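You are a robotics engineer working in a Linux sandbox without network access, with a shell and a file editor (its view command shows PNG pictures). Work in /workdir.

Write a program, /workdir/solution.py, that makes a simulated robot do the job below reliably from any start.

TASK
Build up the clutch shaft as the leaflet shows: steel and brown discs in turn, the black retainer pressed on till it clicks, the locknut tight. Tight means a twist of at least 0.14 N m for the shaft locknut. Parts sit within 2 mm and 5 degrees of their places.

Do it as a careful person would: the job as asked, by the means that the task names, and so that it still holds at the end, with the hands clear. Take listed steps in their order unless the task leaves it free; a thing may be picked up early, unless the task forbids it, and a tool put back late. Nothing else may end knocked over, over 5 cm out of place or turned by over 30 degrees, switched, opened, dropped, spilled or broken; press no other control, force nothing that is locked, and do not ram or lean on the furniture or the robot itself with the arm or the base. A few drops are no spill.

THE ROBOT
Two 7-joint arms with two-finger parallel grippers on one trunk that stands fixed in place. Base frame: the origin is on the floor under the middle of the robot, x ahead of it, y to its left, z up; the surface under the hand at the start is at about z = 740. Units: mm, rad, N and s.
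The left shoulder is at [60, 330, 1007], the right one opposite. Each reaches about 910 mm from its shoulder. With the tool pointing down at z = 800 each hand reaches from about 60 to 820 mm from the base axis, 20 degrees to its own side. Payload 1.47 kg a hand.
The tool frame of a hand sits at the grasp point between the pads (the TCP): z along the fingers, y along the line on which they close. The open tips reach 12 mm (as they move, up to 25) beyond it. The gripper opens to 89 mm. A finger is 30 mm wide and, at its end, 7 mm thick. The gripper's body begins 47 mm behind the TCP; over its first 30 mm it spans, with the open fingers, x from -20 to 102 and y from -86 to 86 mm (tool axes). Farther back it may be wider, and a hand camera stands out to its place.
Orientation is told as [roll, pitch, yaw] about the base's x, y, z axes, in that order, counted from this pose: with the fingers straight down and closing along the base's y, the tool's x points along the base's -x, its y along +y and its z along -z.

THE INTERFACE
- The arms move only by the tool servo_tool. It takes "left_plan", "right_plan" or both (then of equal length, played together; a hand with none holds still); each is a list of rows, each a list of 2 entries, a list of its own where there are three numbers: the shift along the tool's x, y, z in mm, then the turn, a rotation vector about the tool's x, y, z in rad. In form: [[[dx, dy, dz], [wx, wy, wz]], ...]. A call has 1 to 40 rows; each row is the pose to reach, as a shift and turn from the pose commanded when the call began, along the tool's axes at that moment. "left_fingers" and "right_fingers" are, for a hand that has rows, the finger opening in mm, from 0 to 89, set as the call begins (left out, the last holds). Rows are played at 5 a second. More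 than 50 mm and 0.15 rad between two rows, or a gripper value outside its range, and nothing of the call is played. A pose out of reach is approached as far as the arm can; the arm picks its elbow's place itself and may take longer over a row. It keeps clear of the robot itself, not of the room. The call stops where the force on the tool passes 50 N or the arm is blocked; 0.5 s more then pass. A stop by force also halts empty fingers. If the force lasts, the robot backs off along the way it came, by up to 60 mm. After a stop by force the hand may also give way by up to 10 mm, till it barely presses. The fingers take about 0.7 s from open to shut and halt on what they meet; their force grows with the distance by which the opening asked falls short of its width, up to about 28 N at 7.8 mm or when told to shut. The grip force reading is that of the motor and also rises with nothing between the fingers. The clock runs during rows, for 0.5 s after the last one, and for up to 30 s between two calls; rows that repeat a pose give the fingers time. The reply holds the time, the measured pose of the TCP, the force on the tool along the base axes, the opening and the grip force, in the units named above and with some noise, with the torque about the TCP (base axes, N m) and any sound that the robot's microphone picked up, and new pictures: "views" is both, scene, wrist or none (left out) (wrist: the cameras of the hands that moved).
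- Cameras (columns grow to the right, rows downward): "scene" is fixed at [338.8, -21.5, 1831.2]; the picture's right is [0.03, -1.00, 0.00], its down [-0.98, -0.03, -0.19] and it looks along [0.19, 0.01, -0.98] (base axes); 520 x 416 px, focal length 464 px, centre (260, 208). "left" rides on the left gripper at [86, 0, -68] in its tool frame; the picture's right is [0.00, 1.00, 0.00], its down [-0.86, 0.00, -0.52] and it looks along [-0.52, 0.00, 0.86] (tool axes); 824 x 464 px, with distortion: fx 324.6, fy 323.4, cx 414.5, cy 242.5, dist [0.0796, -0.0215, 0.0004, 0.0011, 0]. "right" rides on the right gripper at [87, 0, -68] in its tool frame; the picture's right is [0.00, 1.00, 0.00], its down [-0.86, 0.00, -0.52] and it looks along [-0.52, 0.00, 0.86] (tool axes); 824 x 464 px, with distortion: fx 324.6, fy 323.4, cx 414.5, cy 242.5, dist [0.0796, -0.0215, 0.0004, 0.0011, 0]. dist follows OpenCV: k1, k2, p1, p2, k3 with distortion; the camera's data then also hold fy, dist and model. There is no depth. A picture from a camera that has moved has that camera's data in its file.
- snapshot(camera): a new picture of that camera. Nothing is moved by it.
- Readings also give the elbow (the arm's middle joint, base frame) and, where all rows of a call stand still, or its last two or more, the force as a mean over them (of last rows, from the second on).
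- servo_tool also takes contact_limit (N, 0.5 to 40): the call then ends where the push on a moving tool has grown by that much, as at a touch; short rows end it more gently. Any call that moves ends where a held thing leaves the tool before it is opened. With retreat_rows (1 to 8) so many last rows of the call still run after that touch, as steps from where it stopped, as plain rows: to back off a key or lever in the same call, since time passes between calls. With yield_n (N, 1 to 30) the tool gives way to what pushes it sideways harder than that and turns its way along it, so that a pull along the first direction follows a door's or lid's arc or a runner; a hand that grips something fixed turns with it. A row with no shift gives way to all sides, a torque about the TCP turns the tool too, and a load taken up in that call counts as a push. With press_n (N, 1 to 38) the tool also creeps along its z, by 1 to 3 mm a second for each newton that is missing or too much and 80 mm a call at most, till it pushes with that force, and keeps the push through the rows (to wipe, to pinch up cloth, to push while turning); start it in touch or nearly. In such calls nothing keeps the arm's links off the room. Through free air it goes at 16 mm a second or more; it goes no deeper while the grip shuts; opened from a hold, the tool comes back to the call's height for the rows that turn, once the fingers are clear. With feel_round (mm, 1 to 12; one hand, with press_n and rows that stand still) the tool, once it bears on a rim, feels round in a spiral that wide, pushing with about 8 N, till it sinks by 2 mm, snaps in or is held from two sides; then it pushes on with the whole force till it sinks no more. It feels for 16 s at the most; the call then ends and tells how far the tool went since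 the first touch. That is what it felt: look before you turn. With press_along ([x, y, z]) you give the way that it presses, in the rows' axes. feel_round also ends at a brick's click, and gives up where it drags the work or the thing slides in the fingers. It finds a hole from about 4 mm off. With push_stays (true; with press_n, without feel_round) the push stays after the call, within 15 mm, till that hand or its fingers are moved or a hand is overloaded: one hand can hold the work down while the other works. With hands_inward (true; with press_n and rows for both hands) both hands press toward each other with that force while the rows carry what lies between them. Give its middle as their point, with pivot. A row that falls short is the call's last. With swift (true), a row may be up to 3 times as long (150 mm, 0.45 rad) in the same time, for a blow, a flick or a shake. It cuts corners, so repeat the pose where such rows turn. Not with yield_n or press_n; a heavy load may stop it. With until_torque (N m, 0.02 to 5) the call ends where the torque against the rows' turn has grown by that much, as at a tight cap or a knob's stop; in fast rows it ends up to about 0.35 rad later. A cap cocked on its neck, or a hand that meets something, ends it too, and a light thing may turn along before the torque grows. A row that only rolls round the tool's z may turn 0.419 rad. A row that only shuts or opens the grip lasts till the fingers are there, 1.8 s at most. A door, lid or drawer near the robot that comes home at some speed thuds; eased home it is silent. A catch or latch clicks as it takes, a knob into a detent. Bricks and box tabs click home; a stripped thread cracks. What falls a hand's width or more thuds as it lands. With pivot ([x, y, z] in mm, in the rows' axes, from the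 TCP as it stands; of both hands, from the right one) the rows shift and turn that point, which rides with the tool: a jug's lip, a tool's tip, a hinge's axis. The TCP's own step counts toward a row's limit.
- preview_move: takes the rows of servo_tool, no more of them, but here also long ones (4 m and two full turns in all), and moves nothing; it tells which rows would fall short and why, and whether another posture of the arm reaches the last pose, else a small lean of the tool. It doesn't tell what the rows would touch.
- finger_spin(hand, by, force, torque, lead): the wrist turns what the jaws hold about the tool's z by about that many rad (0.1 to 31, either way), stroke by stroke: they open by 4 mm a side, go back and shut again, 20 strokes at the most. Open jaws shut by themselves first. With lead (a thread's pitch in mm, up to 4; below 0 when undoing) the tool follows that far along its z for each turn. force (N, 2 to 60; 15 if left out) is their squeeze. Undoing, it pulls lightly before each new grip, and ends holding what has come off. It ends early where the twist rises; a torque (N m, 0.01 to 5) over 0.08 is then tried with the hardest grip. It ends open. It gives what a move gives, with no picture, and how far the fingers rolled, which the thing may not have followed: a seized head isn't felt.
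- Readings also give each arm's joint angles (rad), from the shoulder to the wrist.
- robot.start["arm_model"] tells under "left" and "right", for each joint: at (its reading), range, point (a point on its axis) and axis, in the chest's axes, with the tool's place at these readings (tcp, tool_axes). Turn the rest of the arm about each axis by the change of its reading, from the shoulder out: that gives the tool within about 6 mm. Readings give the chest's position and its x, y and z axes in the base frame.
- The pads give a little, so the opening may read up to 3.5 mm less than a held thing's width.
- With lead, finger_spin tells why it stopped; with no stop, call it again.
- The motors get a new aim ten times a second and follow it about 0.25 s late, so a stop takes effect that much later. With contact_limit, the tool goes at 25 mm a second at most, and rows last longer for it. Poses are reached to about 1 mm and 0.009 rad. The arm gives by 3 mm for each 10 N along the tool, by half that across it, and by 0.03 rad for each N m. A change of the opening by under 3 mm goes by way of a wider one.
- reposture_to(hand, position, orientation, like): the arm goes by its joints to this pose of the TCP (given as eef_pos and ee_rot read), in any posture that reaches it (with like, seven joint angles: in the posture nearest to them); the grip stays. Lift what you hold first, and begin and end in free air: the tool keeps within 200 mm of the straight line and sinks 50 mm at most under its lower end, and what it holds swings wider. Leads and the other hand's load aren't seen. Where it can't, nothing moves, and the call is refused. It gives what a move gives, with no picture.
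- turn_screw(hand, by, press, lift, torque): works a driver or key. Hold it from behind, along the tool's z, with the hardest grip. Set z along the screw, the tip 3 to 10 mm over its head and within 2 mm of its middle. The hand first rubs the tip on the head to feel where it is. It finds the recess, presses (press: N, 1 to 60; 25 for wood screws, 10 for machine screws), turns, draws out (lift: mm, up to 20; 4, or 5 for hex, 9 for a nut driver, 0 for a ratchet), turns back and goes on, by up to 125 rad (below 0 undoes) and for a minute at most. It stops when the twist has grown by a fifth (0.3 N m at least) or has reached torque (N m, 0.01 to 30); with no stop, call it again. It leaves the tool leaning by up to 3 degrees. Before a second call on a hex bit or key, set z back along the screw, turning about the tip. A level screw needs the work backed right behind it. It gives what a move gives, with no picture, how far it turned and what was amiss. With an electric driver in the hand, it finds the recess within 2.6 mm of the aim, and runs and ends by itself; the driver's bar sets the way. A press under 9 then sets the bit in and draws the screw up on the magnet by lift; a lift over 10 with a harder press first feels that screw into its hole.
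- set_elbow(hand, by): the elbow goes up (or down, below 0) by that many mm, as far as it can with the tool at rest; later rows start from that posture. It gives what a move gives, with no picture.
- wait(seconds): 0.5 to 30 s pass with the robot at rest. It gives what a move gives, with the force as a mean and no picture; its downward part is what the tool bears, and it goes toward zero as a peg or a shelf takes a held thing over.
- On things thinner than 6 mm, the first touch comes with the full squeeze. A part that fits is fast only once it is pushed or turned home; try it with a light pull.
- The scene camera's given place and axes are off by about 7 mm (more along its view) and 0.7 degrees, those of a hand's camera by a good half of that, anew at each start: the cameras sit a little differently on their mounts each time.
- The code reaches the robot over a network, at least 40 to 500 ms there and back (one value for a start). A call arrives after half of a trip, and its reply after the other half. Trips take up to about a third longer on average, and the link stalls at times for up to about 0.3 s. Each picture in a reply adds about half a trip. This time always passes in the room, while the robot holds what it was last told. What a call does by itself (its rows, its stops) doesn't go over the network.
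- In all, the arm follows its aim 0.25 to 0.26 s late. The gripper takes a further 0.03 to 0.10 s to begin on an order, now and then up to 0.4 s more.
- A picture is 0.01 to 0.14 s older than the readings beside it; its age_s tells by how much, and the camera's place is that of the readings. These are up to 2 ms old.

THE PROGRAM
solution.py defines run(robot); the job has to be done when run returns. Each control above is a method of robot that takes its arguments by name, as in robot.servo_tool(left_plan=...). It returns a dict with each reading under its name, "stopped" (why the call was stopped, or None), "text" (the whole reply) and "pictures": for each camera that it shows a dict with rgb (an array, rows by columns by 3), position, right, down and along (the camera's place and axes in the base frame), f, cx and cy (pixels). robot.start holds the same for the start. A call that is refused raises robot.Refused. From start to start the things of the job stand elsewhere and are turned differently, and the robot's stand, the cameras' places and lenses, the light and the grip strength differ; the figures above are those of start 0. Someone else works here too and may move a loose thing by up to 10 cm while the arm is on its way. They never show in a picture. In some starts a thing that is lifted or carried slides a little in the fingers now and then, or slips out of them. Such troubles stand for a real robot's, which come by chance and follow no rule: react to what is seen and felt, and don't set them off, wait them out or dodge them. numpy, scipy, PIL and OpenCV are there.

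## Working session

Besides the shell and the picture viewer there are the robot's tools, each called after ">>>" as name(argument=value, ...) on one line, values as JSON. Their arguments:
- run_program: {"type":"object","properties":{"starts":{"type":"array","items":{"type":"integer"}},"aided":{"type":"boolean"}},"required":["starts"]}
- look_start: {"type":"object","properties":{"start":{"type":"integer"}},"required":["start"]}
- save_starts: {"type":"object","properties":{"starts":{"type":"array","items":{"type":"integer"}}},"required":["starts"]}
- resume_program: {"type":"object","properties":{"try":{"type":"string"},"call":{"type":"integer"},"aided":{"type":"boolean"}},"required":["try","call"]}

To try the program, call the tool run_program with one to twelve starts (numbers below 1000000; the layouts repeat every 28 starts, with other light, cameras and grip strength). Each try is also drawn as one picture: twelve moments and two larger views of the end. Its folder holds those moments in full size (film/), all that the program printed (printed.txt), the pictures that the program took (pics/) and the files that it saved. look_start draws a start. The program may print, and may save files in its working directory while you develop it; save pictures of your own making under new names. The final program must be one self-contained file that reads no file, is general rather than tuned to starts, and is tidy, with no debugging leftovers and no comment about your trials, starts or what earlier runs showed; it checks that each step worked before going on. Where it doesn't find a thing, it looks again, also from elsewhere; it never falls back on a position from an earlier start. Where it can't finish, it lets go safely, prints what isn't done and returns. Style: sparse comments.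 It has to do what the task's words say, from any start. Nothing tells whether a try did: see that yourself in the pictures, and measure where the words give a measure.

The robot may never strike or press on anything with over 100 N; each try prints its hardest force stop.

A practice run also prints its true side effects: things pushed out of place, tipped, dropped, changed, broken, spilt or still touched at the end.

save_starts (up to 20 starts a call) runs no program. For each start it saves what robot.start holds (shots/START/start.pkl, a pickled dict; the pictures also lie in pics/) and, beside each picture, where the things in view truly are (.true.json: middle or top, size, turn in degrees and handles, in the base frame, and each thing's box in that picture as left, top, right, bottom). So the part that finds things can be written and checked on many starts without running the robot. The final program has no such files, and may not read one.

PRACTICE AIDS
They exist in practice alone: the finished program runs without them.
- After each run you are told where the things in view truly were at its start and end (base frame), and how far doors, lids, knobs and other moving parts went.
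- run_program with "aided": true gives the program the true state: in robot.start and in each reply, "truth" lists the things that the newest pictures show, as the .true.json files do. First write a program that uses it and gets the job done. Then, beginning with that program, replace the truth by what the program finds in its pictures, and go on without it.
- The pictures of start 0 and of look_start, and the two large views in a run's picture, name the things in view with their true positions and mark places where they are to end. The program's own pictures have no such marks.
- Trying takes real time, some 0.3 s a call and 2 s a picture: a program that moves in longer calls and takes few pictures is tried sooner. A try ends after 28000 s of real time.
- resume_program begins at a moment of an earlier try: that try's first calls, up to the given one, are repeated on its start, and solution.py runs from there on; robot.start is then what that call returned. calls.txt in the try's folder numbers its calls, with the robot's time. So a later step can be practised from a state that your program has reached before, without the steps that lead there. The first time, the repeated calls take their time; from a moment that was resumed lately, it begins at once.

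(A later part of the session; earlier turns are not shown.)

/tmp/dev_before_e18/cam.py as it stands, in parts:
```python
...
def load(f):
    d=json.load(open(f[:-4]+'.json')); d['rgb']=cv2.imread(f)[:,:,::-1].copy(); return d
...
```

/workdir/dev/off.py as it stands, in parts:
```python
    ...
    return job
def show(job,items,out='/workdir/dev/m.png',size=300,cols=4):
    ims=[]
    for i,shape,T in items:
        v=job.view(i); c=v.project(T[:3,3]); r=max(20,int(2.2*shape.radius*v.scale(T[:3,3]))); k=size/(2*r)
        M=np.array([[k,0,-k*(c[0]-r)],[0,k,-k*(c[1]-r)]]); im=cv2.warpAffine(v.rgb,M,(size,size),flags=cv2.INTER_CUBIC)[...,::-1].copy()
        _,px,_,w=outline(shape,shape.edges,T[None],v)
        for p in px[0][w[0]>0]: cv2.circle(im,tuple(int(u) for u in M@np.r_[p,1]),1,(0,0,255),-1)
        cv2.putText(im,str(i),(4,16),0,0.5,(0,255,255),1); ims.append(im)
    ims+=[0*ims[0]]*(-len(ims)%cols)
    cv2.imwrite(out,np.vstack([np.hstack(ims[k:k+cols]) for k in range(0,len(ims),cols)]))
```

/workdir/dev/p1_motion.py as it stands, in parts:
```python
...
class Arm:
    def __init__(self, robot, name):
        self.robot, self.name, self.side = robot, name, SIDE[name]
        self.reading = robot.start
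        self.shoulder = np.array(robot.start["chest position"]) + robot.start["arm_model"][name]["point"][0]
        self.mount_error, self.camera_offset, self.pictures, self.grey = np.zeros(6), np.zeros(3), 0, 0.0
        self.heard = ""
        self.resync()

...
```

>>> run_program(starts=[119,120,121,122])

```text
start 119: the program ran to its end; ended at 1354 s after 820 calls; force stops 0; side effects: none; picture: runs/038_start119/film.png
truly, at the start (base frame, mm): clutch piston middle [460.0, 204.0, 759.0], turned -82.0 degrees; green return spring middle [591.0, 296.0, 759.0], turned 12.0 degrees; splined hub middle [435.0, 22.0, 754.0], turned -53.0 degrees; lugged steel disc middle [710.0, 85.0, 762.0], turned -90.0 degrees; brown sintered disc middle [710.0, -125.0, 762.0], turned -90.0 degrees; lugged steel disc middle [640.0, 185.0, 762.0], turned -90.0 degrees; brown sintered disc middle [640.0, -225.0, 762.0], turned -90.0 degrees; lugged steel disc middle [710.0, 285.0, 762.0], turned -90.0 degrees; brown sintered disc middle [710.0, -325.0, 762.0], turned -90.0 degrees; thick backing disc middle [733.0, 185.0, 765.0], turned -90.0 degrees; brass thrust washer middle [530.0, -145.0, 762.0], turned -90.0 degrees; clutch pinion middle [720.0, -231.0, 760.0], turned -112.0 degrees; blue sealed bearing middle [768.0, -313.0, 757.0], turned 82.0 degrees; black spring retainer middle [503.0, 83.0, 756.0], turned 83.0 degrees; shaft locknut middle [652.0, -112.0, 759.0], turned 86.0 degrees; clutch basket middle [555.0, -20.0, 811.0], turned -90.0 degrees
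truly, at the end (base frame, mm): splined hub middle [556.0, -20.0, 809.0], turned -31.0 degrees; lugged steel disc middle [556.0, -20.0, 806.0], turned -90.0 degrees; brown sintered disc middle [556.0, -20.0, 809.0], turned -89.0 degrees; lugged steel disc middle [556.0, -20.0, 794.0], turned -90.0 degrees; lugged steel disc middle [555.0, -20.0, 800.0], turned -90.0 degrees; thick backing disc middle [556.0, -19.0, 814.0], turned -90.0 degrees; brass thrust washer middle [556.0, -20.0, 825.0], turned -90.0 degrees; clutch pinion middle [556.0, -20.0, 834.0], turned -107.0 degrees; blue sealed bearing middle [556.0, -20.0, 847.0], turned 82.0 degrees; shaft locknut middle [555.0, -20.0, 860.0], turned 91.0 degrees; teal t-shirt middle [373.0, 702.0, 794.0], its own corners (two of the hem, then the upper outer ends) [[433.0, 709.0, 746.0], [422.0, 735.0, 745.0], [454.0, 703.0, 758.0], [411.0, 798.0, 783.0]], the middle of its top edge [353.0, 752.0, 848.0], 10% lying open; orange cloth middle [561.0, -548.0, 758.0], its own corners [[545.0, -566.0, 741.0], [500.0, -489.0, 741.0], [580.0, -458.0, 741.0], [600.0, -623.0, 741.0]], 26% lying open; grey laundry tote middle [480.0, 690.0, 782.0], turned 180.0 degrees; red t-shirt middle [590.0, 681.0, 796.0], its own corners (two of the hem, then the upper outer ends) [[651.0, 618.0, 745.0], [644.0, 665.0, 746.0], [593.0, 800.0, 745.0], [686.0, 681.0, 745.0]], the middle of its top edge [584.0, 748.0, 817.0], 12% lying open; checked cloth middle [674.0, -537.0, 762.0], its own corners [[727.0, -575.0, 742.0], [708.0, -467.0, 748.0], [653.0, -410.0, 755.0], [652.0, -618.0, 741.0]], 29% lying open
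The clutch shaft is built up and the locknut is tight.

start 120: the program ran to its end; ended at 1387 s after 880 calls; force stops 0; side effects: none; picture: runs/038_start120/film.png
truly, at the start (base frame, mm): clutch piston middle [528.0, 81.0, 763.0], turned 91.0 degrees; green return spring middle [668.0, 4.0, 759.0], turned 113.0 degrees; splined hub middle [444.0, 92.0, 754.0], turned -79.0 degrees; lugged steel disc middle [710.0, 85.0, 762.0], turned -90.0 degrees; brown sintered disc middle [710.0, -125.0, 762.0], turned -90.0 degrees; lugged steel disc middle [640.0, 185.0, 762.0], turned -90.0 degrees; brown sintered disc middle [640.0, -225.0, 762.0], turned -90.0 degrees; lugged steel disc middle [710.0, 285.0, 762.0], turned -90.0 degrees; brown sintered disc middle [710.0, -325.0, 762.0], turned -90.0 degrees; thick backing disc middle [733.0, 185.0, 765.0], turned -90.0 degrees; brass thrust washer middle [530.0, -145.0, 762.0], turned -90.0 degrees; clutch pinion middle [496.0, -214.0, 760.0], turned 105.0 degrees; blue sealed bearing middle [584.0, -205.0, 757.0], turned 1.0 degrees; black spring retainer middle [469.0, 239.0, 752.0], turned -149.0 degrees; shaft locknut middle [530.0, -361.0, 759.0], turned -147.0 degrees; clutch basket middle [555.0, -20.0, 811.0], turned -90.0 degrees
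truly, at the end (base frame, mm): splined hub middle [556.0, -20.0, 809.0], turned -89.0 degrees; lugged steel disc middle [556.0, -20.0, 806.0], turned -89.0 degrees; lugged steel disc middle [556.0, -20.0, 794.0], turned -90.0 degrees; brown sintered disc middle [556.0, -20.0, 809.0], turned -91.0 degrees; lugged steel disc middle [556.0, -20.0, 800.0], turned -88.0 degrees; thick backing disc middle [556.0, -20.0, 814.0], turned -89.0 degrees; brass thrust washer middle [556.0, -20.0, 825.0], turned -81.0 degrees; clutch pinion middle [555.0, -19.0, 834.0], turned 106.0 degrees; blue sealed bearing middle [556.0, -19.0, 847.0], turned 38.0 degrees; shaft locknut middle [555.0, -20.0, 860.0], turned -149.0 degrees; orange cloth middle [561.0, -548.0, 758.0], its own corners [[546.0, -565.0, 741.0], [500.0, -489.0, 741.0], [581.0, -458.0, 741.0], [600.0, -623.0, 741.0]], 26% lying open; grey laundry tote middle [480.0, 690.0, 782.0], turned -180.0 degrees; checked cloth middle [674.0, -537.0, 762.0], its own corners [[727.0, -575.0, 742.0], [708.0, -467.0, 748.0], [653.0, -410.0, 755.0], [653.0, -618.0, 741.0]], 29% lying open
Trying again: the retainer was not gripped as meant.
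The clutch shaft is built up and the locknut is tight.

start 121: the program ran to its end; ended at 1438 s after 895 calls; force stops 0; side effects: none; picture: runs/038_start121/film.png
truly, at the start (base frame, mm): clutch piston middle [457.0, 113.0, 758.0], turned 161.0 degrees; green return spring middle [608.0, 307.0, 759.0], turned 158.0 degrees; splined hub middle [706.0, -207.0, 766.0], turned 107.0 degrees; lugged steel disc middle [710.0, 85.0, 762.0], turned -90.0 degrees; brown sintered disc middle [710.0, -125.0, 762.0], turned -90.0 degrees; lugged steel disc middle [640.0, 185.0, 762.0], turned -90.0 degrees; brown sintered disc middle [640.0, -225.0, 762.0], turned -90.0 degrees; lugged steel disc middle [710.0, 285.0, 762.0], turned -90.0 degrees; brown sintered disc middle [710.0, -325.0, 762.0], turned -90.0 degrees; thick backing disc middle [733.0, 185.0, 765.0], turned -90.0 degrees; brass thrust washer middle [530.0, -145.0, 762.0], turned -90.0 degrees; clutch pinion middle [450.0, -254.0, 748.0], turned -74.0 degrees; blue sealed bearing middle [397.0, -157.0, 745.0], turned 4.0 degrees; black spring retainer middle [676.0, 372.0, 744.0], turned 118.0 degrees; shaft locknut middle [627.0, -329.0, 759.0], turned -31.0 degrees; teal t-shirt middle [372.0, 703.0, 794.0], its own corners (two of the hem, then the upper outer ends) [[432.0, 709.0, 746.0], [421.0, 735.0, 745.0], [453.0, 703.0, 758.0], [411.0, 798.0, 783.0]], the middle of its top edge [353.0, 752.0, 848.0], 10% lying open
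truly, at the end (base frame, mm): splined hub middle [555.0, -20.0, 809.0], turned 154.0 degrees; lugged steel disc middle [555.0, -20.0, 806.0], turned -90.0 degrees; lugged steel disc middle [556.0, -20.0, 794.0], turned -89.0 degrees; lugged steel disc middle [555.0, -20.0, 800.0], turned -88.0 degrees; thick backing disc middle [555.0, -20.0, 814.0], turned -90.0 degrees; clutch pinion middle [555.0, -20.0, 834.0], turned -75.0 degrees; blue sealed bearing middle [556.0, -20.0, 847.0], turned 37.0 degrees; shaft locknut middle [555.0, -20.0, 860.0], turned -31.0 degrees; orange cloth middle [561.0, -548.0, 758.0], its own corners [[546.0, -565.0, 741.0], [500.0, -489.0, 741.0], [581.0, -458.0, 741.0], [600.0, -623.0, 741.0]], 26% lying open; grey laundry tote middle [480.0, 690.0, 782.0], turned -180.0 degrees; red t-shirt middle [590.0, 681.0, 796.0], its own corners (two of the hem, then the upper outer ends) [[650.0, 618.0, 745.0], [644.0, 666.0, 746.0], [593.0, 800.0, 745.0], [685.0, 681.0, 745.0]], the middle of its top edge [584.0, 749.0, 817.0], 12% lying open; checked cloth middle [674.0, -537.0, 762.0], its own corners [[727.0, -575.0, 742.0], [708.0, -467.0, 748.0], [653.0, -410.0, 755.0], [653.0, -618.0, 741.0]], 29% lying open
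The clutch shaft is built up and the locknut is tight.

start 122: the program ran to its end; ended at 1454 s after 907 calls; force stops 0; side effects: none; picture: runs/038_start122/film.png
truly, at the start (base frame, mm): clutch piston middle [436.0, -181.0, 751.0], turned -87.0 degrees; green return spring middle [606.0, 94.0, 759.0], turned 10.0 degrees; splined hub middle [745.0, -15.0, 766.0], turned -26.0 degrees; lugged steel disc middle [710.0, 85.0, 762.0], turned -90.0 degrees; brown sintered disc middle [710.0, -125.0, 762.0], turned -90.0 degrees; lugged steel disc middle [640.0, 185.0, 762.0], turned -90.0 degrees; brown sintered disc middle [640.0, -225.0, 762.0], turned -90.0 degrees; lugged steel disc middle [710.0, 285.0, 762.0], turned -90.0 degrees; brown sintered disc middle [710.0, -325.0, 762.0], turned -90.0 degrees; thick backing disc middle [733.0, 185.0, 765.0], turned -90.0 degrees; brass thrust washer middle [530.0, -145.0, 762.0], turned -90.0 degrees; clutch pinion middle [472.0, -323.0, 759.0], turned -60.0 degrees; blue sealed bearing middle [547.0, 112.0, 757.0], turned 117.0 degrees; black spring retainer middle [666.0, 88.0, 756.0], turned -35.0 degrees; shaft locknut middle [578.0, -341.0, 759.0], turned -36.0 degrees; clutch basket middle [555.0, -20.0, 811.0], turned -90.0 degrees
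truly, at the end (base frame, mm): splined hub middle [556.0, -20.0, 809.0], turned -30.0 degrees; lugged steel disc middle [556.0, -20.0, 806.0], turned -90.0 degrees; lugged steel disc middle [556.0, -21.0, 794.0], turned -90.0 degrees; lugged steel disc middle [556.0, -21.0, 800.0], turned -90.0 degrees; thick backing disc middle [556.0, -20.0, 814.0], turned -89.0 degrees; clutch pinion middle [556.0, -20.0, 834.0], turned -25.0 degrees; blue sealed bearing middle [556.0, -21.0, 847.0], turned 97.0 degrees; shaft locknut middle [555.0, -20.0, 860.0], turned -42.0 degrees; orange cloth middle [561.0, -548.0, 758.0], its own corners [[545.0, -566.0, 741.0], [500.0, -489.0, 741.0], [580.0, -458.0, 741.0], [600.0, -623.0, 741.0]], 26% lying open; grey laundry tote middle [480.0, 690.0, 782.0], turned 180.0 degrees; checked cloth middle [674.0, -537.0, 762.0], its own corners [[727.0, -575.0, 742.0], [708.0, -467.0, 748.0], [653.0, -410.0, 755.0], [652.0, -618.0, 741.0]], 29% lying open
The clutch shaft is built up and the locknut is tight.
```

```bash
cd /workdir; ls runs | tail -5; for s in 119 120 121 122; do cat runs/038_start$s/printed.txt; grep -c . runs/038_start$s/calls.txt; done
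```

```text
037_start88
038_start119
038_start120
038_start121
038_start122
The clutch shaft is built up and the locknut is tight.
820
Trying again: the retainer was not gripped as meant.
The clutch shaft is built up and the locknut is tight.
880
The clutch shaft is built up and the locknut is tight.
895
The clutch shaft is built up and the locknut is tight.
907
```

View /workdir/runs/038_start121/film.png

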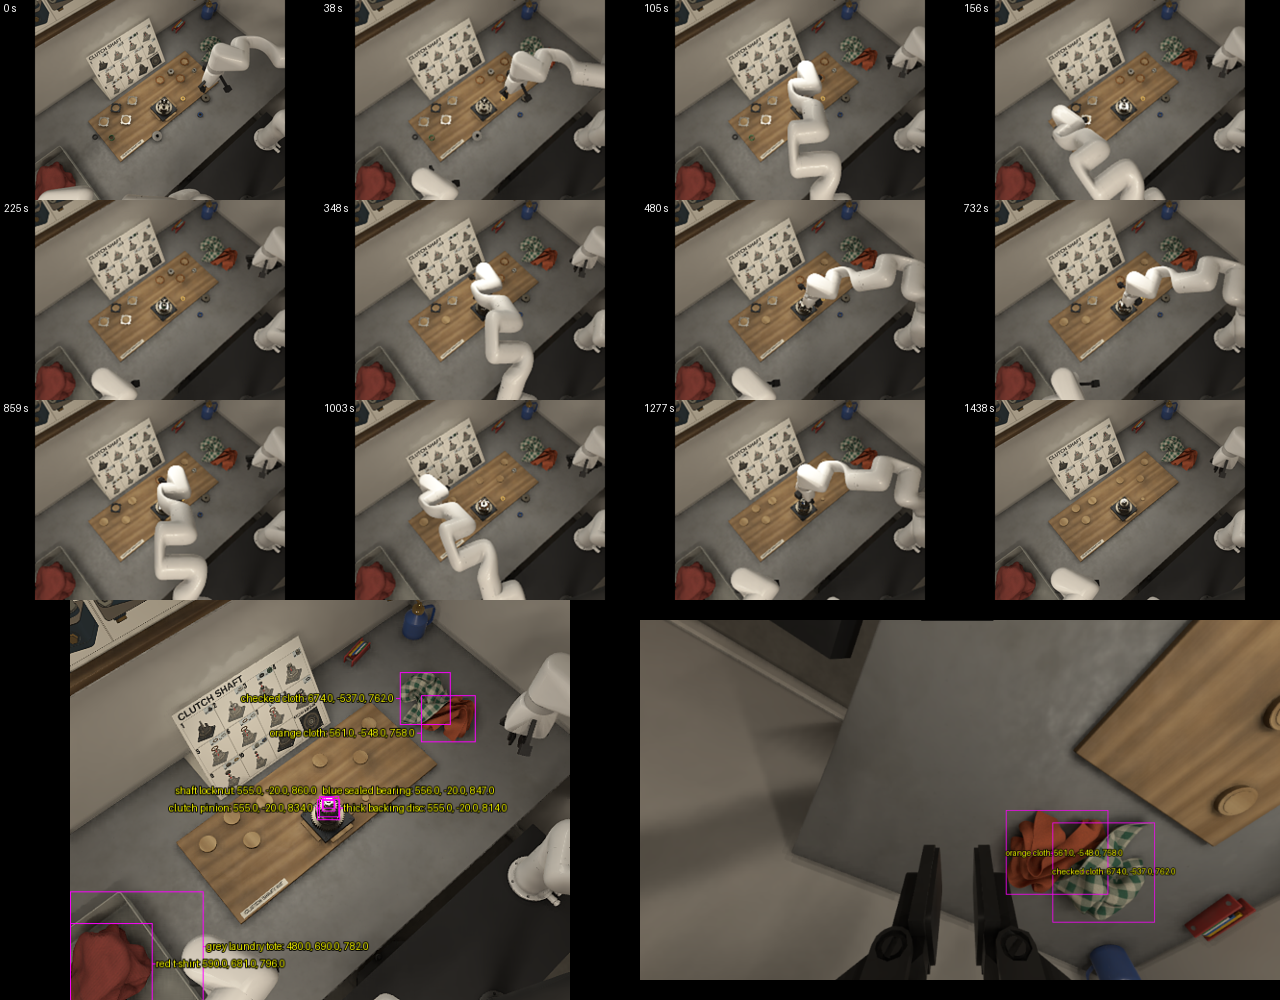

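>>> run_program(starts=[123,125,126,128])

```text
start 123: the program ran to its end; ended at 1369 s after 848 calls; force stops 0; side effects: none; picture: runs/039_start123/film.png
truly, at the start (base frame, mm): clutch piston middle [433.0, 133.0, 751.0], turned 101.0 degrees; green return spring middle [650.0, 3.0, 759.0], turned 31.0 degrees; splined hub middle [448.0, -55.0, 754.0], turned 157.0 degrees; lugged steel disc middle [710.0, 135.0, 762.0], turned -90.0 degrees; brown sintered disc middle [710.0, -75.0, 762.0], turned -90.0 degrees; lugged steel disc middle [640.0, 235.0, 762.0], turned -90.0 degrees; brown sintered disc middle [640.0, -175.0, 762.0], turned -90.0 degrees; lugged steel disc middle [710.0, 335.0, 762.0], turned -90.0 degrees; brown sintered disc middle [710.0, -275.0, 762.0], turned -90.0 degrees; thick backing disc middle [733.0, 235.0, 765.0], turned -90.0 degrees; brass thrust washer middle [530.0, -95.0, 762.0], turned -90.0 degrees; clutch pinion middle [715.0, -176.0, 760.0], turned 81.0 degrees; blue sealed bearing middle [610.0, -291.0, 757.0], turned -59.0 degrees; black spring retainer middle [668.0, 422.0, 744.0], turned -133.0 degrees; shaft locknut middle [448.0, -280.0, 747.0], turned -42.0 degrees; clutch basket middle [555.0, 30.0, 811.0], turned -90.0 degrees
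truly, at the end (base frame, mm): splined hub middle [556.0, 31.0, 809.0], turned 149.0 degrees; lugged steel disc middle [555.0, 31.0, 806.0], turned -91.0 degrees; brown sintered disc middle [555.0, 31.0, 809.0], turned -90.0 degrees; lugged steel disc middle [555.0, 31.0, 794.0], turned -91.0 degrees; lugged steel disc middle [555.0, 31.0, 800.0], turned -91.0 degrees; thick backing disc middle [556.0, 31.0, 814.0], turned -91.0 degrees; brass thrust washer middle [555.0, 30.0, 825.0], turned -57.0 degrees; clutch pinion middle [556.0, 31.0, 834.0], turned 73.0 degrees; blue sealed bearing middle [555.0, 31.0, 847.0], turned -29.0 degrees; shaft locknut middle [555.0, 30.0, 860.0], turned -28.0 degrees; orange cloth middle [561.0, -498.0, 758.0], its own corners [[546.0, -515.0, 741.0], [500.0, -439.0, 741.0], [581.0, -408.0, 741.0], [600.0, -573.0, 741.0]], 26% lying open; teal t-shirt middle [372.0, 753.0, 794.0], its own corners (two of the hem, then the upper outer ends) [[432.0, 759.0, 746.0], [421.0, 785.0, 745.0], [453.0, 753.0, 758.0], [411.0, 848.0, 783.0]], the middle of its top edge [353.0, 802.0, 848.0], 10% lying open; grey laundry tote middle [480.0, 740.0, 782.0], turned -180.0 degrees; checked cloth middle [674.0, -487.0, 762.0], its own corners [[727.0, -525.0, 742.0], [708.0, -417.0, 748.0], [653.0, -360.0, 755.0], [653.0, -568.0, 741.0]], 29% lying open; red t-shirt middle [590.0, 731.0, 796.0], its own corners (two of the hem, then the upper outer ends) [[650.0, 668.0, 745.0], [644.0, 716.0, 746.0], [593.0, 850.0, 745.0], [685.0, 731.0, 745.0]], the middle of its top edge [584.0, 799.0, 817.0], 12% lying open
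The clutch shaft is built up and the locknut is tight.

start 125: the program ran to its end; ended at 1494 s after 899 calls; force stops 0; side effects: none; picture: runs/039_start125/film.png
truly, at the start (base frame, mm): clutch piston middle [620.0, 398.0, 763.0], turned -122.0 degrees; green return spring middle [466.0, 199.0, 754.0], turned 138.0 degrees; splined hub middle [544.0, 217.0, 766.0], turned -22.0 degrees; lugged steel disc middle [710.0, 135.0, 762.0], turned -90.0 degrees; brown sintered disc middle [710.0, -75.0, 762.0], turned -90.0 degrees; lugged steel disc middle [640.0, 235.0, 762.0], turned -90.0 degrees; brown sintered disc middle [640.0, -175.0, 762.0], turned -90.0 degrees; lugged steel disc middle [710.0, 335.0, 762.0], turned -90.0 degrees; brown sintered disc middle [710.0, -275.0, 762.0], turned -90.0 degrees; thick backing disc middle [733.0, 235.0, 765.0], turned -90.0 degrees; brass thrust washer middle [530.0, -95.0, 762.0], turned -90.0 degrees; clutch pinion middle [804.0, -240.0, 748.0], turned 117.0 degrees; blue sealed bearing middle [429.0, 38.0, 745.0], turned 168.0 degrees; black spring retainer middle [681.0, 9.0, 756.0], turned -118.0 degrees; shaft locknut middle [456.0, -41.0, 747.0], turned -4.0 degrees; clutch basket middle [555.0, 30.0, 811.0], turned -90.0 degrees
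truly, at the end (base frame, mm): splined hub middle [555.0, 30.0, 809.0], turned -29.0 degrees; lugged steel disc middle [555.0, 30.0, 794.0], turned -89.0 degrees; lugged steel disc middle [556.0, 30.0, 806.0], turned -90.0 degrees; lugged steel disc middle [555.0, 30.0, 800.0], turned -89.0 degrees; thick backing disc middle [555.0, 30.0, 814.0], turned -90.0 degrees; clutch pinion middle [555.0, 31.0, 834.0], turned 155.0 degrees; blue sealed bearing middle [555.0, 30.0, 847.0], turned -161.0 degrees; shaft locknut middle [555.0, 30.0, 860.0], turned 30.0 degrees; orange cloth middle [561.0, -498.0, 758.0], its own corners [[545.0, -516.0, 741.0], [500.0, -439.0, 741.0], [580.0, -408.0, 741.0], [600.0, -573.0, 741.0]], 26% lying open; grey laundry tote middle [480.0, 740.0, 782.0], turned 180.0 degrees; checked cloth middle [674.0, -487.0, 762.0], its own corners [[727.0, -525.0, 742.0], [708.0, -417.0, 748.0], [653.0, -360.0, 755.0], [652.0, -568.0, 741.0]], 29% lying open; red t-shirt middle [590.0, 731.0, 796.0], its own corners (two of the hem, then the upper outer ends) [[651.0, 668.0, 745.0], [644.0, 715.0, 746.0], [593.0, 850.0, 745.0], [686.0, 731.0, 745.0]], the middle of its top edge [584.0, 798.0, 817.0], 12% lying open
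Trying again: the steel disc slipped from the fingers.
Trying again: the steel disc slipped from the fingers.
The clutch shaft is built up and the locknut is tight.

start 126: the program ran to its end; ended at 1436 s after 862 calls; force stops 0; side effects: none; picture: runs/039_start126/film.png
truly, at the start (base frame, mm): clutch piston middle [682.0, 278.0, 757.0], turned -135.0 degrees; green return spring middle [544.0, 211.0, 759.0], turned 73.0 degrees; splined hub middle [739.0, -310.0, 766.0], turned -120.0 degrees; lugged steel disc middle [710.0, -15.0, 762.0], turned -90.0 degrees; brown sintered disc middle [710.0, -225.0, 762.0], turned -90.0 degrees; lugged steel disc middle [640.0, 85.0, 762.0], turned -90.0 degrees; brown sintered disc middle [640.0, -325.0, 762.0], turned -90.0 degrees; lugged steel disc middle [710.0, 185.0, 762.0], turned -90.0 degrees; brown sintered disc middle [710.0, -425.0, 762.0], turned -90.0 degrees; thick backing disc middle [733.0, 85.0, 765.0], turned -90.0 degrees; brass thrust washer middle [530.0, -245.0, 762.0], turned -90.0 degrees; clutch pinion middle [629.0, -444.0, 760.0], turned -140.0 degrees; blue sealed bearing middle [416.0, -361.0, 745.0], turned 57.0 degrees; black spring retainer middle [555.0, 284.0, 744.0], turned -134.0 degrees; shaft locknut middle [561.0, -419.0, 759.0], turned 85.0 degrees; clutch basket middle [555.0, -120.0, 811.0], turned -90.0 degrees
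truly, at the end (base frame, mm): splined hub middle [556.0, -119.0, 809.0], turned -151.0 degrees; lugged steel disc middle [556.0, -119.0, 806.0], turned -90.0 degrees; brown sintered disc middle [555.0, -119.0, 809.0], turned -90.0 degrees; lugged steel disc middle [555.0, -119.0, 794.0], turned -90.0 degrees; lugged steel disc middle [555.0, -119.0, 800.0], turned -92.0 degrees; thick backing disc middle [556.0, -119.0, 814.0], turned -91.0 degrees; brass thrust washer middle [555.0, -119.0, 825.0], turned -83.0 degrees; clutch pinion middle [555.0, -119.0, 834.0], turned -140.0 degrees; blue sealed bearing middle [556.0, -119.0, 847.0], turned 98.0 degrees; shaft locknut middle [555.0, -119.0, 860.0], turned 151.0 degrees; grey laundry tote middle [480.0, 590.0, 782.0], turned -180.0 degrees; red t-shirt middle [590.0, 581.0, 796.0], its own corners (two of the hem, then the upper outer ends) [[651.0, 518.0, 745.0], [644.0, 566.0, 746.0], [593.0, 700.0, 745.0], [685.0, 581.0, 745.0]], the middle of its top edge [584.0, 649.0, 817.0], 12% lying open; orange cloth middle [561.0, -648.0, 758.0], its own corners [[546.0, -665.0, 741.0], [500.0, -589.0, 741.0], [581.0, -558.0, 741.0], [600.0, -723.0, 741.0]], 26% lying open
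The clutch shaft is built up and the locknut is tight.

start 128: the program ran to its end; ended at 1577 s after 968 calls; force stops 0; side effects: none; picture: runs/039_start128/film.png
truly, at the start (base frame, mm): clutch piston middle [674.0, -8.0, 763.0], turned -141.0 degrees; green return spring middle [437.0, 287.0, 747.0], turned 53.0 degrees; splined hub middle [615.0, 102.0, 766.0], turned 117.0 degrees; lugged steel disc middle [710.0, 85.0, 762.0], turned -90.0 degrees; brown sintered disc middle [710.0, -125.0, 762.0], turned -90.0 degrees; lugged steel disc middle [640.0, 185.0, 762.0], turned -90.0 degrees; brown sintered disc middle [640.0, -225.0, 762.0], turned -90.0 degrees; lugged steel disc middle [710.0, 285.0, 762.0], turned -90.0 degrees; brown sintered disc middle [710.0, -325.0, 762.0], turned -90.0 degrees; thick backing disc middle [733.0, 185.0, 765.0], turned -90.0 degrees; brass thrust washer middle [530.0, -145.0, 762.0], turned -90.0 degrees; clutch pinion middle [800.0, -348.0, 748.0], turned -79.0 degrees; blue sealed bearing middle [580.0, -124.0, 757.0], turned 49.0 degrees; black spring retainer middle [760.0, 284.0, 756.0], turned -58.0 degrees; shaft locknut middle [533.0, -346.0, 759.0], turned -75.0 degrees; clutch basket middle [555.0, -20.0, 811.0], turned -90.0 degrees
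truly, at the end (base frame, mm): splined hub middle [554.0, -19.0, 809.0], turned 89.0 degrees; lugged steel disc middle [555.0, -19.0, 806.0], turned -89.0 degrees; lugged steel disc middle [555.0, -19.0, 794.0], turned -89.0 degrees; brown sintered disc middle [555.0, -19.0, 809.0], turned -89.0 degrees; lugged steel disc middle [555.0, -19.0, 800.0], turned -89.0 degrees; brown sintered disc middle [555.0, -19.0, 803.0], turned -89.0 degrees; thick backing disc middle [555.0, -19.0, 814.0], turned -89.0 degrees; clutch pinion middle [554.0, -18.0, 834.0], turned -35.0 degrees; blue sealed bearing middle [554.0, -19.0, 847.0], turned 65.0 degrees; shaft locknut middle [554.0, -19.0, 860.0], turned -91.0 degrees; orange cloth middle [561.0, -548.0, 758.0], its own corners [[546.0, -565.0, 741.0], [500.0, -489.0, 741.0], [581.0, -458.0, 741.0], [600.0, -623.0, 741.0]], 26% lying open; grey laundry tote middle [480.0, 690.0, 782.0], turned -180.0 degrees; red t-shirt middle [590.0, 681.0, 796.0], its own corners (two of the hem, then the upper outer ends) [[650.0, 618.0, 745.0], [644.0, 666.0, 746.0], [593.0, 800.0, 745.0], [685.0, 681.0, 745.0]], the middle of its top edge [584.0, 749.0, 817.0], 12% lying open; checked cloth middle [674.0, -537.0, 762.0], its own corners [[727.0, -575.0, 742.0], [708.0, -467.0, 748.0], [653.0, -410.0, 755.0], [653.0, -618.0, 741.0]], 29% lying open
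Trying again: the retainer slipped from the fingers.
Trying again: the steel disc slipped from the fingers.
The clutch shaft is built up and the locknut is tight.
```

```bash
cd /workdir; cp solution.py /tmp/solution_8of8.py
```

```text
(no output)
```

>>> run_program(starts=[129,130,131,135])

```text
start 129: the program ran to its end; ended at 1722 s after 1014 calls; force stops 0; side effects: none; picture: runs/040_start129/film.png
truly, at the start (base frame, mm): clutch piston middle [445.0, 229.0, 751.0], turned -151.0 degrees; green return spring middle [526.0, 237.0, 759.0], turned -127.0 degrees; splined hub middle [437.0, 54.0, 754.0], turned 42.0 degrees; lugged steel disc middle [710.0, 185.0, 762.0], turned -90.0 degrees; brown sintered disc middle [710.0, -25.0, 762.0], turned -90.0 degrees; lugged steel disc middle [640.0, 285.0, 762.0], turned -90.0 degrees; brown sintered disc middle [640.0, -125.0, 762.0], turned -90.0 degrees; lugged steel disc middle [710.0, 385.0, 762.0], turned -90.0 degrees; brown sintered disc middle [710.0, -225.0, 762.0], turned -90.0 degrees; thick backing disc middle [733.0, 285.0, 765.0], turned -90.0 degrees; brass thrust washer middle [530.0, -45.0, 762.0], turned -90.0 degrees; clutch pinion middle [505.0, -251.0, 760.0], turned -107.0 degrees; blue sealed bearing middle [640.0, -255.0, 757.0], turned 13.0 degrees; black spring retainer middle [663.0, 69.0, 756.0], turned -8.0 degrees; shaft locknut middle [480.0, -29.0, 759.0], turned 65.0 degrees; clutch basket middle [555.0, 80.0, 811.0], turned -90.0 degrees
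truly, at the end (base frame, mm): splined hub middle [555.0, 80.0, 809.0], turned 91.0 degrees; lugged steel disc middle [555.0, 79.0, 806.0], turned -89.0 degrees; lugged steel disc middle [555.0, 80.0, 800.0], turned -91.0 degrees; lugged steel disc middle [555.0, 80.0, 794.0], turned -91.0 degrees; thick backing disc middle [555.0, 79.0, 814.0], turned -90.0 degrees; clutch pinion middle [555.0, 81.0, 834.0], turned -90.0 degrees; blue sealed bearing middle [555.0, 80.0, 847.0], turned 37.0 degrees; shaft locknut middle [555.0, 80.0, 860.0], turned 89.0 degrees; orange cloth middle [561.0, -448.0, 758.0], its own corners [[546.0, -465.0, 741.0], [500.0, -389.0, 741.0], [581.0, -358.0, 741.0], [600.0, -523.0, 741.0]], 26% lying open; teal t-shirt middle [372.0, 803.0, 794.0], its own corners (two of the hem, then the upper outer ends) [[432.0, 809.0, 746.0], [421.0, 835.0, 745.0], [453.0, 803.0, 758.0], [411.0, 898.0, 783.0]], the middle of its top edge [353.0, 852.0, 848.0], 10% lying open; checked cloth middle [674.0, -437.0, 762.0], its own corners [[727.0, -475.0, 742.0], [708.0, -367.0, 748.0], [653.0, -310.0, 755.0], [653.0, -518.0, 741.0]], 29% lying open
Trying again: the steel disc slipped from the fingers.
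Trying again: the brown disc slipped from the fingers.
Trying again: the brown disc slipped from the fingers.
Trying again: the steel disc slipped from the fingers.
Trying again: the steel disc slipped from the fingers.
Trying again: the backing disc slipped from the fingers.
The clutch shaft is built up and the locknut is tight.

start 130: the program ran to its end; ended at 1649 s after 824 calls; force stops 0; side effects: none; picture: runs/040_start130/film.png
truly, at the start (base frame, mm): clutch piston middle [440.0, -177.0, 751.0], turned 31.0 degrees; green return spring middle [453.0, 68.0, 747.0], turned 147.0 degrees; splined hub middle [454.0, -40.0, 760.0], turned -141.0 degrees; lugged steel disc middle [710.0, 85.0, 762.0], turned -90.0 degrees; brown sintered disc middle [710.0, -125.0, 762.0], turned -90.0 degrees; lugged steel disc middle [640.0, 185.0, 762.0], turned -90.0 degrees; brown sintered disc middle [640.0, -225.0, 762.0], turned -90.0 degrees; lugged steel disc middle [710.0, 285.0, 762.0], turned -90.0 degrees; brown sintered disc middle [710.0, -325.0, 762.0], turned -90.0 degrees; thick backing disc middle [733.0, 185.0, 765.0], turned -90.0 degrees; brass thrust washer middle [530.0, -145.0, 762.0], turned -90.0 degrees; clutch pinion middle [545.0, -350.0, 760.0], turned 71.0 degrees; blue sealed bearing middle [471.0, -273.0, 754.0], turned 148.0 degrees; black spring retainer middle [477.0, 312.0, 756.0], turned -132.0 degrees; shaft locknut middle [749.0, -385.0, 759.0], turned 172.0 degrees; clutch basket middle [555.0, -20.0, 811.0], turned -90.0 degrees
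truly, at the end (base frame, mm): splined hub middle [556.0, -20.0, 809.0], turned -149.0 degrees; lugged steel disc middle [556.0, -20.0, 806.0], turned -88.0 degrees; lugged steel disc middle [556.0, -20.0, 794.0], turned -88.0 degrees; lugged steel disc middle [556.0, -20.0, 800.0], turned -88.0 degrees; thick backing disc middle [556.0, -20.0, 814.0], turned -90.0 degrees; clutch pinion middle [555.0, -20.0, 834.0], turned 108.0 degrees; blue sealed bearing middle [555.0, -20.0, 847.0], turned 157.0 degrees; shaft locknut middle [555.0, -20.0, 860.0], turned -149.0 degrees; orange cloth middle [561.0, -548.0, 758.0], its own corners [[546.0, -565.0, 741.0], [500.0, -489.0, 741.0], [581.0, -458.0, 741.0], [600.0, -623.0, 741.0]], 26% lying open; grey laundry tote middle [480.0, 690.0, 782.0], turned -180.0 degrees; red t-shirt middle [590.0, 681.0, 796.0], its own corners (two of the hem, then the upper outer ends) [[650.0, 618.0, 745.0], [644.0, 666.0, 746.0], [593.0, 800.0, 745.0], [685.0, 681.0, 745.0]], the middle of its top edge [584.0, 749.0, 817.0], 12% lying open; checked cloth middle [674.0, -537.0, 762.0], its own corners [[727.0, -575.0, 742.0], [708.0, -467.0, 748.0], [653.0, -410.0, 755.0], [653.0, -618.0, 741.0]], 29% lying open
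The clutch shaft is built up and the locknut is tight.

start 131: the program ran to its end; ended at 1393 s after 893 calls; force stops 0; side effects: none; picture: runs/040_start131/film.png
truly, at the start (base frame, mm): clutch piston middle [592.0, 7.0, 763.0], turned -84.0 degrees; green return spring middle [445.0, -239.0, 747.0], turned 133.0 degrees; splined hub middle [744.0, -155.0, 766.0], turned 6.0 degrees; lugged steel disc middle [710.0, -15.0, 762.0], turned -90.0 degrees; brown sintered disc middle [710.0, -225.0, 762.0], turned -90.0 degrees; lugged steel disc middle [640.0, 85.0, 762.0], turned -90.0 degrees; brown sintered disc middle [640.0, -325.0, 762.0], turned -90.0 degrees; lugged steel disc middle [710.0, 185.0, 762.0], turned -90.0 degrees; brown sintered disc middle [710.0, -425.0, 762.0], turned -90.0 degrees; thick backing disc middle [733.0, 85.0, 765.0], turned -90.0 degrees; brass thrust washer middle [530.0, -245.0, 762.0], turned -90.0 degrees; clutch pinion middle [808.0, -403.0, 748.0], turned 17.0 degrees; blue sealed bearing middle [471.0, -323.0, 755.0], turned 127.0 degrees; black spring retainer middle [645.0, -70.0, 756.0], turned -57.0 degrees; shaft locknut middle [621.0, -209.0, 759.0], turned 3.0 degrees; clutch basket middle [555.0, -120.0, 811.0], turned -90.0 degrees
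truly, at the end (base frame, mm): splined hub middle [556.0, -120.0, 809.0], turned 29.0 degrees; lugged steel disc middle [556.0, -120.0, 806.0], turned -91.0 degrees; lugged steel disc middle [556.0, -120.0, 794.0], turned -91.0 degrees; lugged steel disc middle [556.0, -120.0, 800.0], turned -91.0 degrees; thick backing disc middle [556.0, -120.0, 814.0], turned -91.0 degrees; clutch pinion middle [556.0, -119.0, 834.0], turned 41.0 degrees; blue sealed bearing middle [556.0, -120.0, 847.0], turned 97.0 degrees; shaft locknut middle [555.0, -120.0, 860.0], turned 30.0 degrees; teal t-shirt middle [372.0, 603.0, 794.0], its own corners (two of the hem, then the upper outer ends) [[432.0, 609.0, 746.0], [421.0, 635.0, 745.0], [453.0, 603.0, 758.0], [411.0, 698.0, 783.0]], the middle of its top edge [353.0, 652.0, 848.0], 10% lying open; grey laundry tote middle [480.0, 590.0, 782.0], turned -180.0 degrees; red t-shirt middle [590.0, 581.0, 796.0], its own corners (two of the hem, then the upper outer ends) [[651.0, 518.0, 745.0], [644.0, 566.0, 746.0], [593.0, 700.0, 745.0], [685.0, 581.0, 745.0]], the middle of its top edge [584.0, 649.0, 817.0], 12% lying open; orange cloth middle [561.0, -648.0, 758.0], its own corners [[546.0, -665.0, 741.0], [500.0, -589.0, 741.0], [581.0, -558.0, 741.0], [600.0, -723.0, 741.0]], 26% lying open
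The clutch shaft is built up and the locknut is tight.

start 135: the program ran to its end; ended at 1793 s after 917 calls; force stops 0; side effects: none; picture: runs/040_start135/film.png
truly, at the start (base frame, mm): clutch piston middle [601.0, 105.0, 763.0], turned 83.0 degrees; green return spring middle [457.0, 151.0, 747.0], turned -26.0 degrees; splined hub middle [562.0, 262.0, 766.0], turned 119.0 degrees; lugged steel disc middle [710.0, 85.0, 762.0], turned -90.0 degrees; brown sintered disc middle [710.0, -125.0, 762.0], turned -90.0 degrees; lugged steel disc middle [640.0, 185.0, 762.0], turned -90.0 degrees; brown sintered disc middle [640.0, -225.0, 762.0], turned -90.0 degrees; lugged steel disc middle [710.0, 285.0, 762.0], turned -90.0 degrees; brown sintered disc middle [710.0, -325.0, 762.0], turned -90.0 degrees; thick backing disc middle [733.0, 185.0, 765.0], turned -90.0 degrees; brass thrust washer middle [530.0, -145.0, 762.0], turned -90.0 degrees; clutch pinion middle [561.0, -359.0, 760.0], turned 149.0 degrees; blue sealed bearing middle [382.0, -13.0, 745.0], turned 88.0 degrees; black spring retainer middle [634.0, 412.0, 744.0], turned -134.0 degrees; shaft locknut middle [488.0, -216.0, 759.0], turned -112.0 degrees; clutch basket middle [555.0, -20.0, 811.0], turned -90.0 degrees
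truly, at the end (base frame, mm): splined hub middle [555.0, -20.0, 809.0], turned 91.0 degrees; lugged steel disc middle [555.0, -20.0, 806.0], turned -90.0 degrees; lugged steel disc middle [555.0, -20.0, 794.0], turned -90.0 degrees; lugged steel disc middle [555.0, -20.0, 800.0], turned -90.0 degrees; thick backing disc middle [556.0, -20.0, 814.0], turned -91.0 degrees; clutch pinion middle [556.0, -20.0, 834.0], turned -172.0 degrees; blue sealed bearing middle [556.0, -20.0, 847.0], turned 91.0 degrees; shaft locknut middle [555.0, -20.0, 860.0], turned -90.0 degrees; orange cloth middle [561.0, -548.0, 758.0], its own corners [[546.0, -565.0, 741.0], [500.0, -489.0, 741.0], [581.0, -458.0, 741.0], [600.0, -623.0, 741.0]], 26% lying open; grey laundry tote middle [480.0, 690.0, 782.0], turned -180.0 degrees; checked cloth middle [674.0, -537.0, 762.0], its own corners [[727.0, -575.0, 742.0], [708.0, -467.0, 748.0], [653.0, -410.0, 755.0], [653.0, -618.0, 741.0]], 29% lying open
Trying again: the brown disc is not on its seat.
Trying again: the brown disc could not be gripped where it lay.
Trying again: the brown disc could not be gripped where it lay.
The clutch shaft is built up and the locknut is tight.
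```

```bash
cd /workdir; ls runs/040_start135 runs/040_start135/film; ls runs/040_start135/pics | grep png | wc -l; grep -n "feel_round" runs/040_start135/calls.txt | cut -c1-250; sed -n 1,5p runs/040_start135/calls.txt | cut -c1-300
```

```text
runs/040_start135:
calls.txt
film
film.png
pics
printed.txt
solution.py

runs/040_start135/film:
00_0s.png
01_51s.png
02_106s.png
03_176s.png
04_288s.png
05_442s.png
06_610s.png
07_834s.png
08_1030s.png
09_1269s.png
10_1490s.png
11_1793s.png
133
1 1.9 s reposture_to
2 4.4 s reposture_to
3 6.7 s servo_tool
4 7.0 s snapshot
5 9.2 s servo_tool
```

View /workdir/runs/040_start135/film.png

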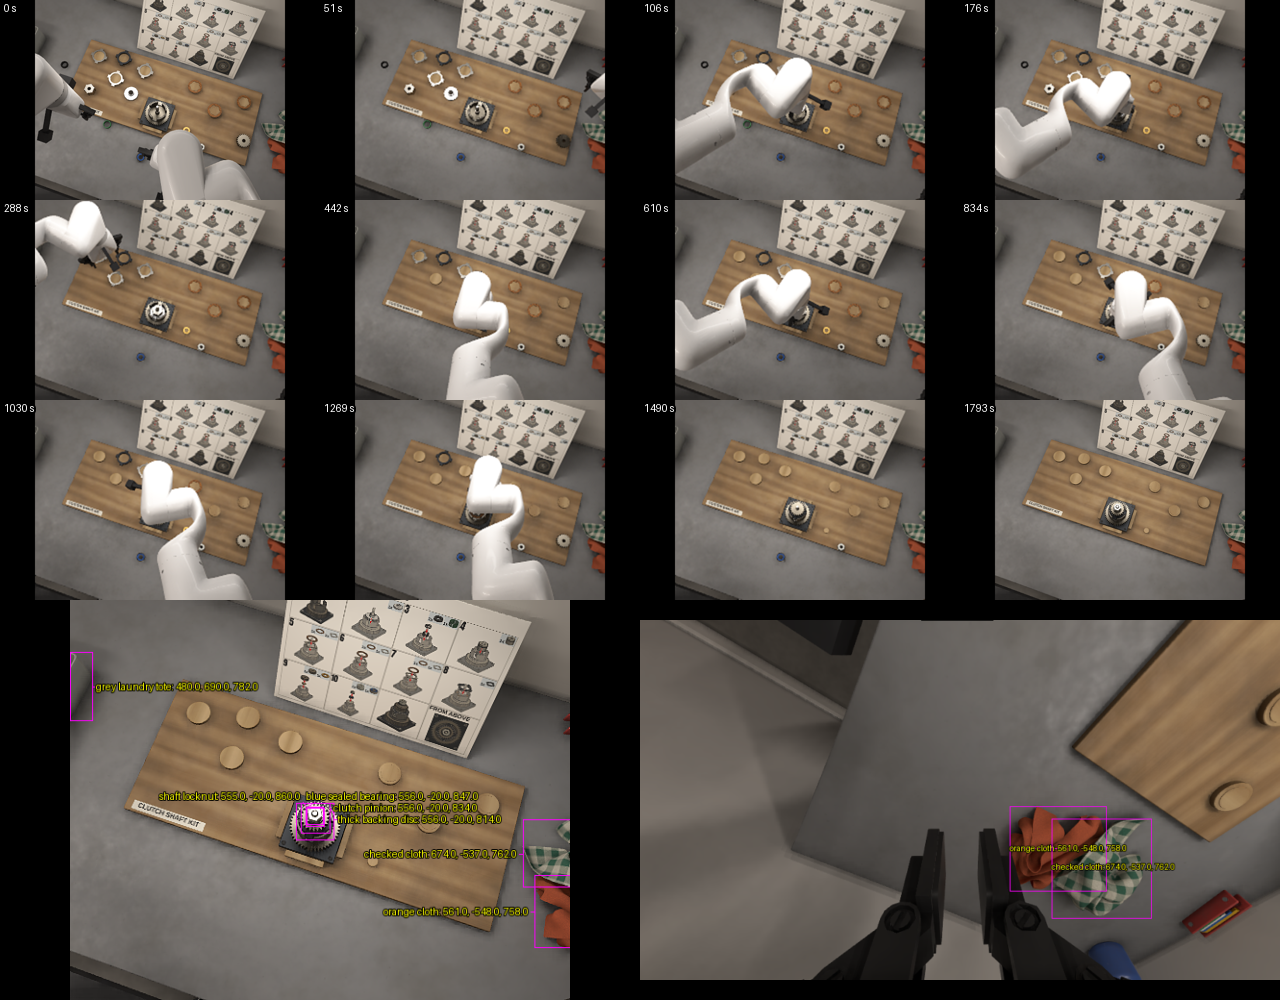

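```bash
cd /workdir/runs/040_start135; grep snapshot calls.txt | awk '{printf "%s:%s ", $1,$2}'; echo; ls pics | grep png | tr '\n' ' '; cat ../../dev/sv.py
```

```text
4:7.0 6:9.6 8:12.8 10:16.2 12:18.6 14:21.5 16:25.2 18:28.9 21:37.4 23:40.0 25:43.2 27:46.6 29:49.0 31:51.8 33:55.6 35:59.1 39:84.2 42:88.2 45:91.7 52:103.9 68:136.6 71:140.5 74:144.3 81:155.8 94:184.2 97:188.0 100:192.4 107:205.5 120:232.5 123:236.3 126:241.6 133:254.8 147:288.3 150:292.2 153:296.1 160:308.9 164:316.4 167:319.6 170:322.6 217:412.5 220:416.5 223:420.6 231:435.4 235:442.8 242:451.0 249:459.1 295:543.0 300:550.9 303:554.8 306:558.7 319:579.7 323:587.2 330:595.3 337:603.4 344:611.6 373:668.3 376:672.3 379:677.0 388:693.5 392:701.0 399:709.0 403:713.3 410:721.4 422:739.2 425:743.8 428:747.1 431:751.2 434:755.2 449:814.0 452:818.7 456:827.7 459:834.6 462:840.8 476:884.0 480:892.5 483:897.1 486:899.9 489:903.9 492:909.6 495:913.9 499:923.1 502:928.8 505:932.3 508:937.5 511:940.9 515:950.0 543:1007.7 552:1020.1 561:1032.4 570:1045.2 579:1057.1 588:1069.1 597:1081.9 604:1092.6 607:1096.4 610:1100.4 617:1112.8 621:1120.2 628:1128.2 635:1136.2 667:1195.9 671:1203.8 674:1209.7 681:1222.8 685:1230.1 689:1234.5 720:1287.4 725:1296.0 730:1305.0 733:1309.0 741:1323.2 745:1330.8 752:1338.9 754:1340.7 774:1377.6 777:1381.4 781:1389.4 788:1400.4 804:1435.8 809:1445.0 812:1448.8 819:1462.3 835:1494.7 838:1498.6 841:1504.2 848:1515.9 861:1538.6 864:1541.9 867:1545.7 874:1557.4 
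000_left.png 000_right.png 000_scene.png 005_left.png 007_left.png 010_left.png 012_left.png 015_left.png 017_left.png 020_left.png 022_left.png 026_right.png 029_right.png 031_right.png 034_right.png 036_right.png 039_right.png 041_right.png 044_right.png 049_left.png 053_left.png 056_left.png 065_left.png 086_left.png 089_left.png 093_left.png 101_left.png 116_left.png 120_left.png 123_left.png 131_left.png 146_left.png 149_left.png 153_left.png 161_left.png 177_left.png 180_left.png 183_left.png 191_left.png 195_left.png 198_left.png 202_left.png 253_right.png 256_right.png 260_right.png 268_right.png 273_right.png 280_right.png 287_right.png 336_right.png 342_left.png 345_left.png 348_left.png 362_left.png 366_left.png 373_left.png 380_left.png 388_left.png 418_right.png 421_right.png 424_right.png 434_right.png 438_right.png 445_right.png 450_right.png 457_right.png 469_right.png 472_right.png 475_right.png 479_right.png 482_right.png 498_right.png 501_right.png 505_right.png 509_right.png 512_right.png 527_right.png 531_right.png 534_right.png 537_right.png 540_right.png 543_right.png 546_right.png 550_right.png 554_right.png 557_right.png 560_right.png 563_right.png 567_right.png 596_right.png 605_right.png 615_right.png 624_right.png 633_right.png 642_right.png 651_right.png 659_left.png 662_left.png 665_left.png 672_left.png 676_left.png 683_left.png 690_left.png 723_right.png 727_right.png 731_right.png 738_right.png 742_right.png 746_right.png 778_right.png 783_left.png 788_left.png 791_left.png 799_left.png 803_left.png 811_left.png 813_left.png 833_left.png 836_left.png 840_left.png 847_left.png 864_right.png 869_right.png 872_right.png 879_right.png 896_left.png 899_left.png 902_left.png 909_left.png 922_left.png 925_left.png 928_left.png 935_left.png # sv.py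 RUN centre(x,y,z|B) radius idx...  -> crops
from data import *
d=sys.argv[1]; S=pickle.load(open(f'/workdir/runs/{d}/shots.pkl','rb')); c=np.array(eval(sys.argv[2]),float); r=float(sys.argv[3]); ims=[]
for i in sys.argv[4:]:
    x=S[int(i)]; p=dict(x['pic']); p['rgb']=cv2.imdecode(p['rgb'],1); v=View(p,0,np.zeros(6))
    im=crop(v,c,r,380,gamma=.7); cv2.putText(im,i,(4,16),0,.6,(255,255,0),2); ims.append(im)
    print(i,[(t['name'].split()[-2:],t['centre'],t.get('yaw'),t.get('tilt')) for t in x['truth'] or [] if 'size' in t and np.linalg.norm((t['centre']-c)[:2])<r])
montage(ims,min(3,len(ims)))
```

```bash
cd /workdir/dev; cat > fv.py <<'EOF'
# fv.py RUN x,y,z radius names... -> m.png  (crops from a run's pics/)
import sys, json, numpy as np, cv2
d=sys.argv[1]; c=np.array(eval(sys.argv[2]),float); r=float(sys.argv[3]); ims=[]
import glob
for n in sys.argv[4:]:
    f=glob.glob(f'/workdir/runs/{d}/pics/{n}_*.png')[0]; j=json.load(open(f[:-4]+'.json')); im=cv2.imread(f)
    A=np.array([j['right'],j['down'],j['along']]); q=A@(c-np.array(j['position']))
    K=np.array([[j['f'],0,j['cx']],[0,j.get('fy',j['f']),j['cy']],[0,0,1]])
    u=cv2.projectPoints(q[None],np.zeros(3),np.zeros(3),K,np.array(j.get('dist',[0]*5),float))[0].ravel()
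    s=160/(r*j['f']/q[2]); M=np.array([[s,0,160-s*u[0]],[0,s,160-s*u[1]]])
    o=cv2.warpAffine(im,M,(320,320),flags=cv2.INTER_CUBIC); o=(255*(o/255)**.7).astype(np.uint8)
    cv2.putText(o,n,(4,16),0,.6,(255,255,0),2); ims.append(o)
while len(ims)%4: ims.append(ims[0]*0)
cv2.imwrite('/workdir/dev/m.png',np.vstack([np.hstack(ims[i:i+4]) for i in range(0,len(ims),4)]))
EOF
python fv.py 040_start135 555,-20,820 55 434 438 445 450 457 469 472 475 498 501 505 509 512 527 531 534
```

```text
(no output)
```

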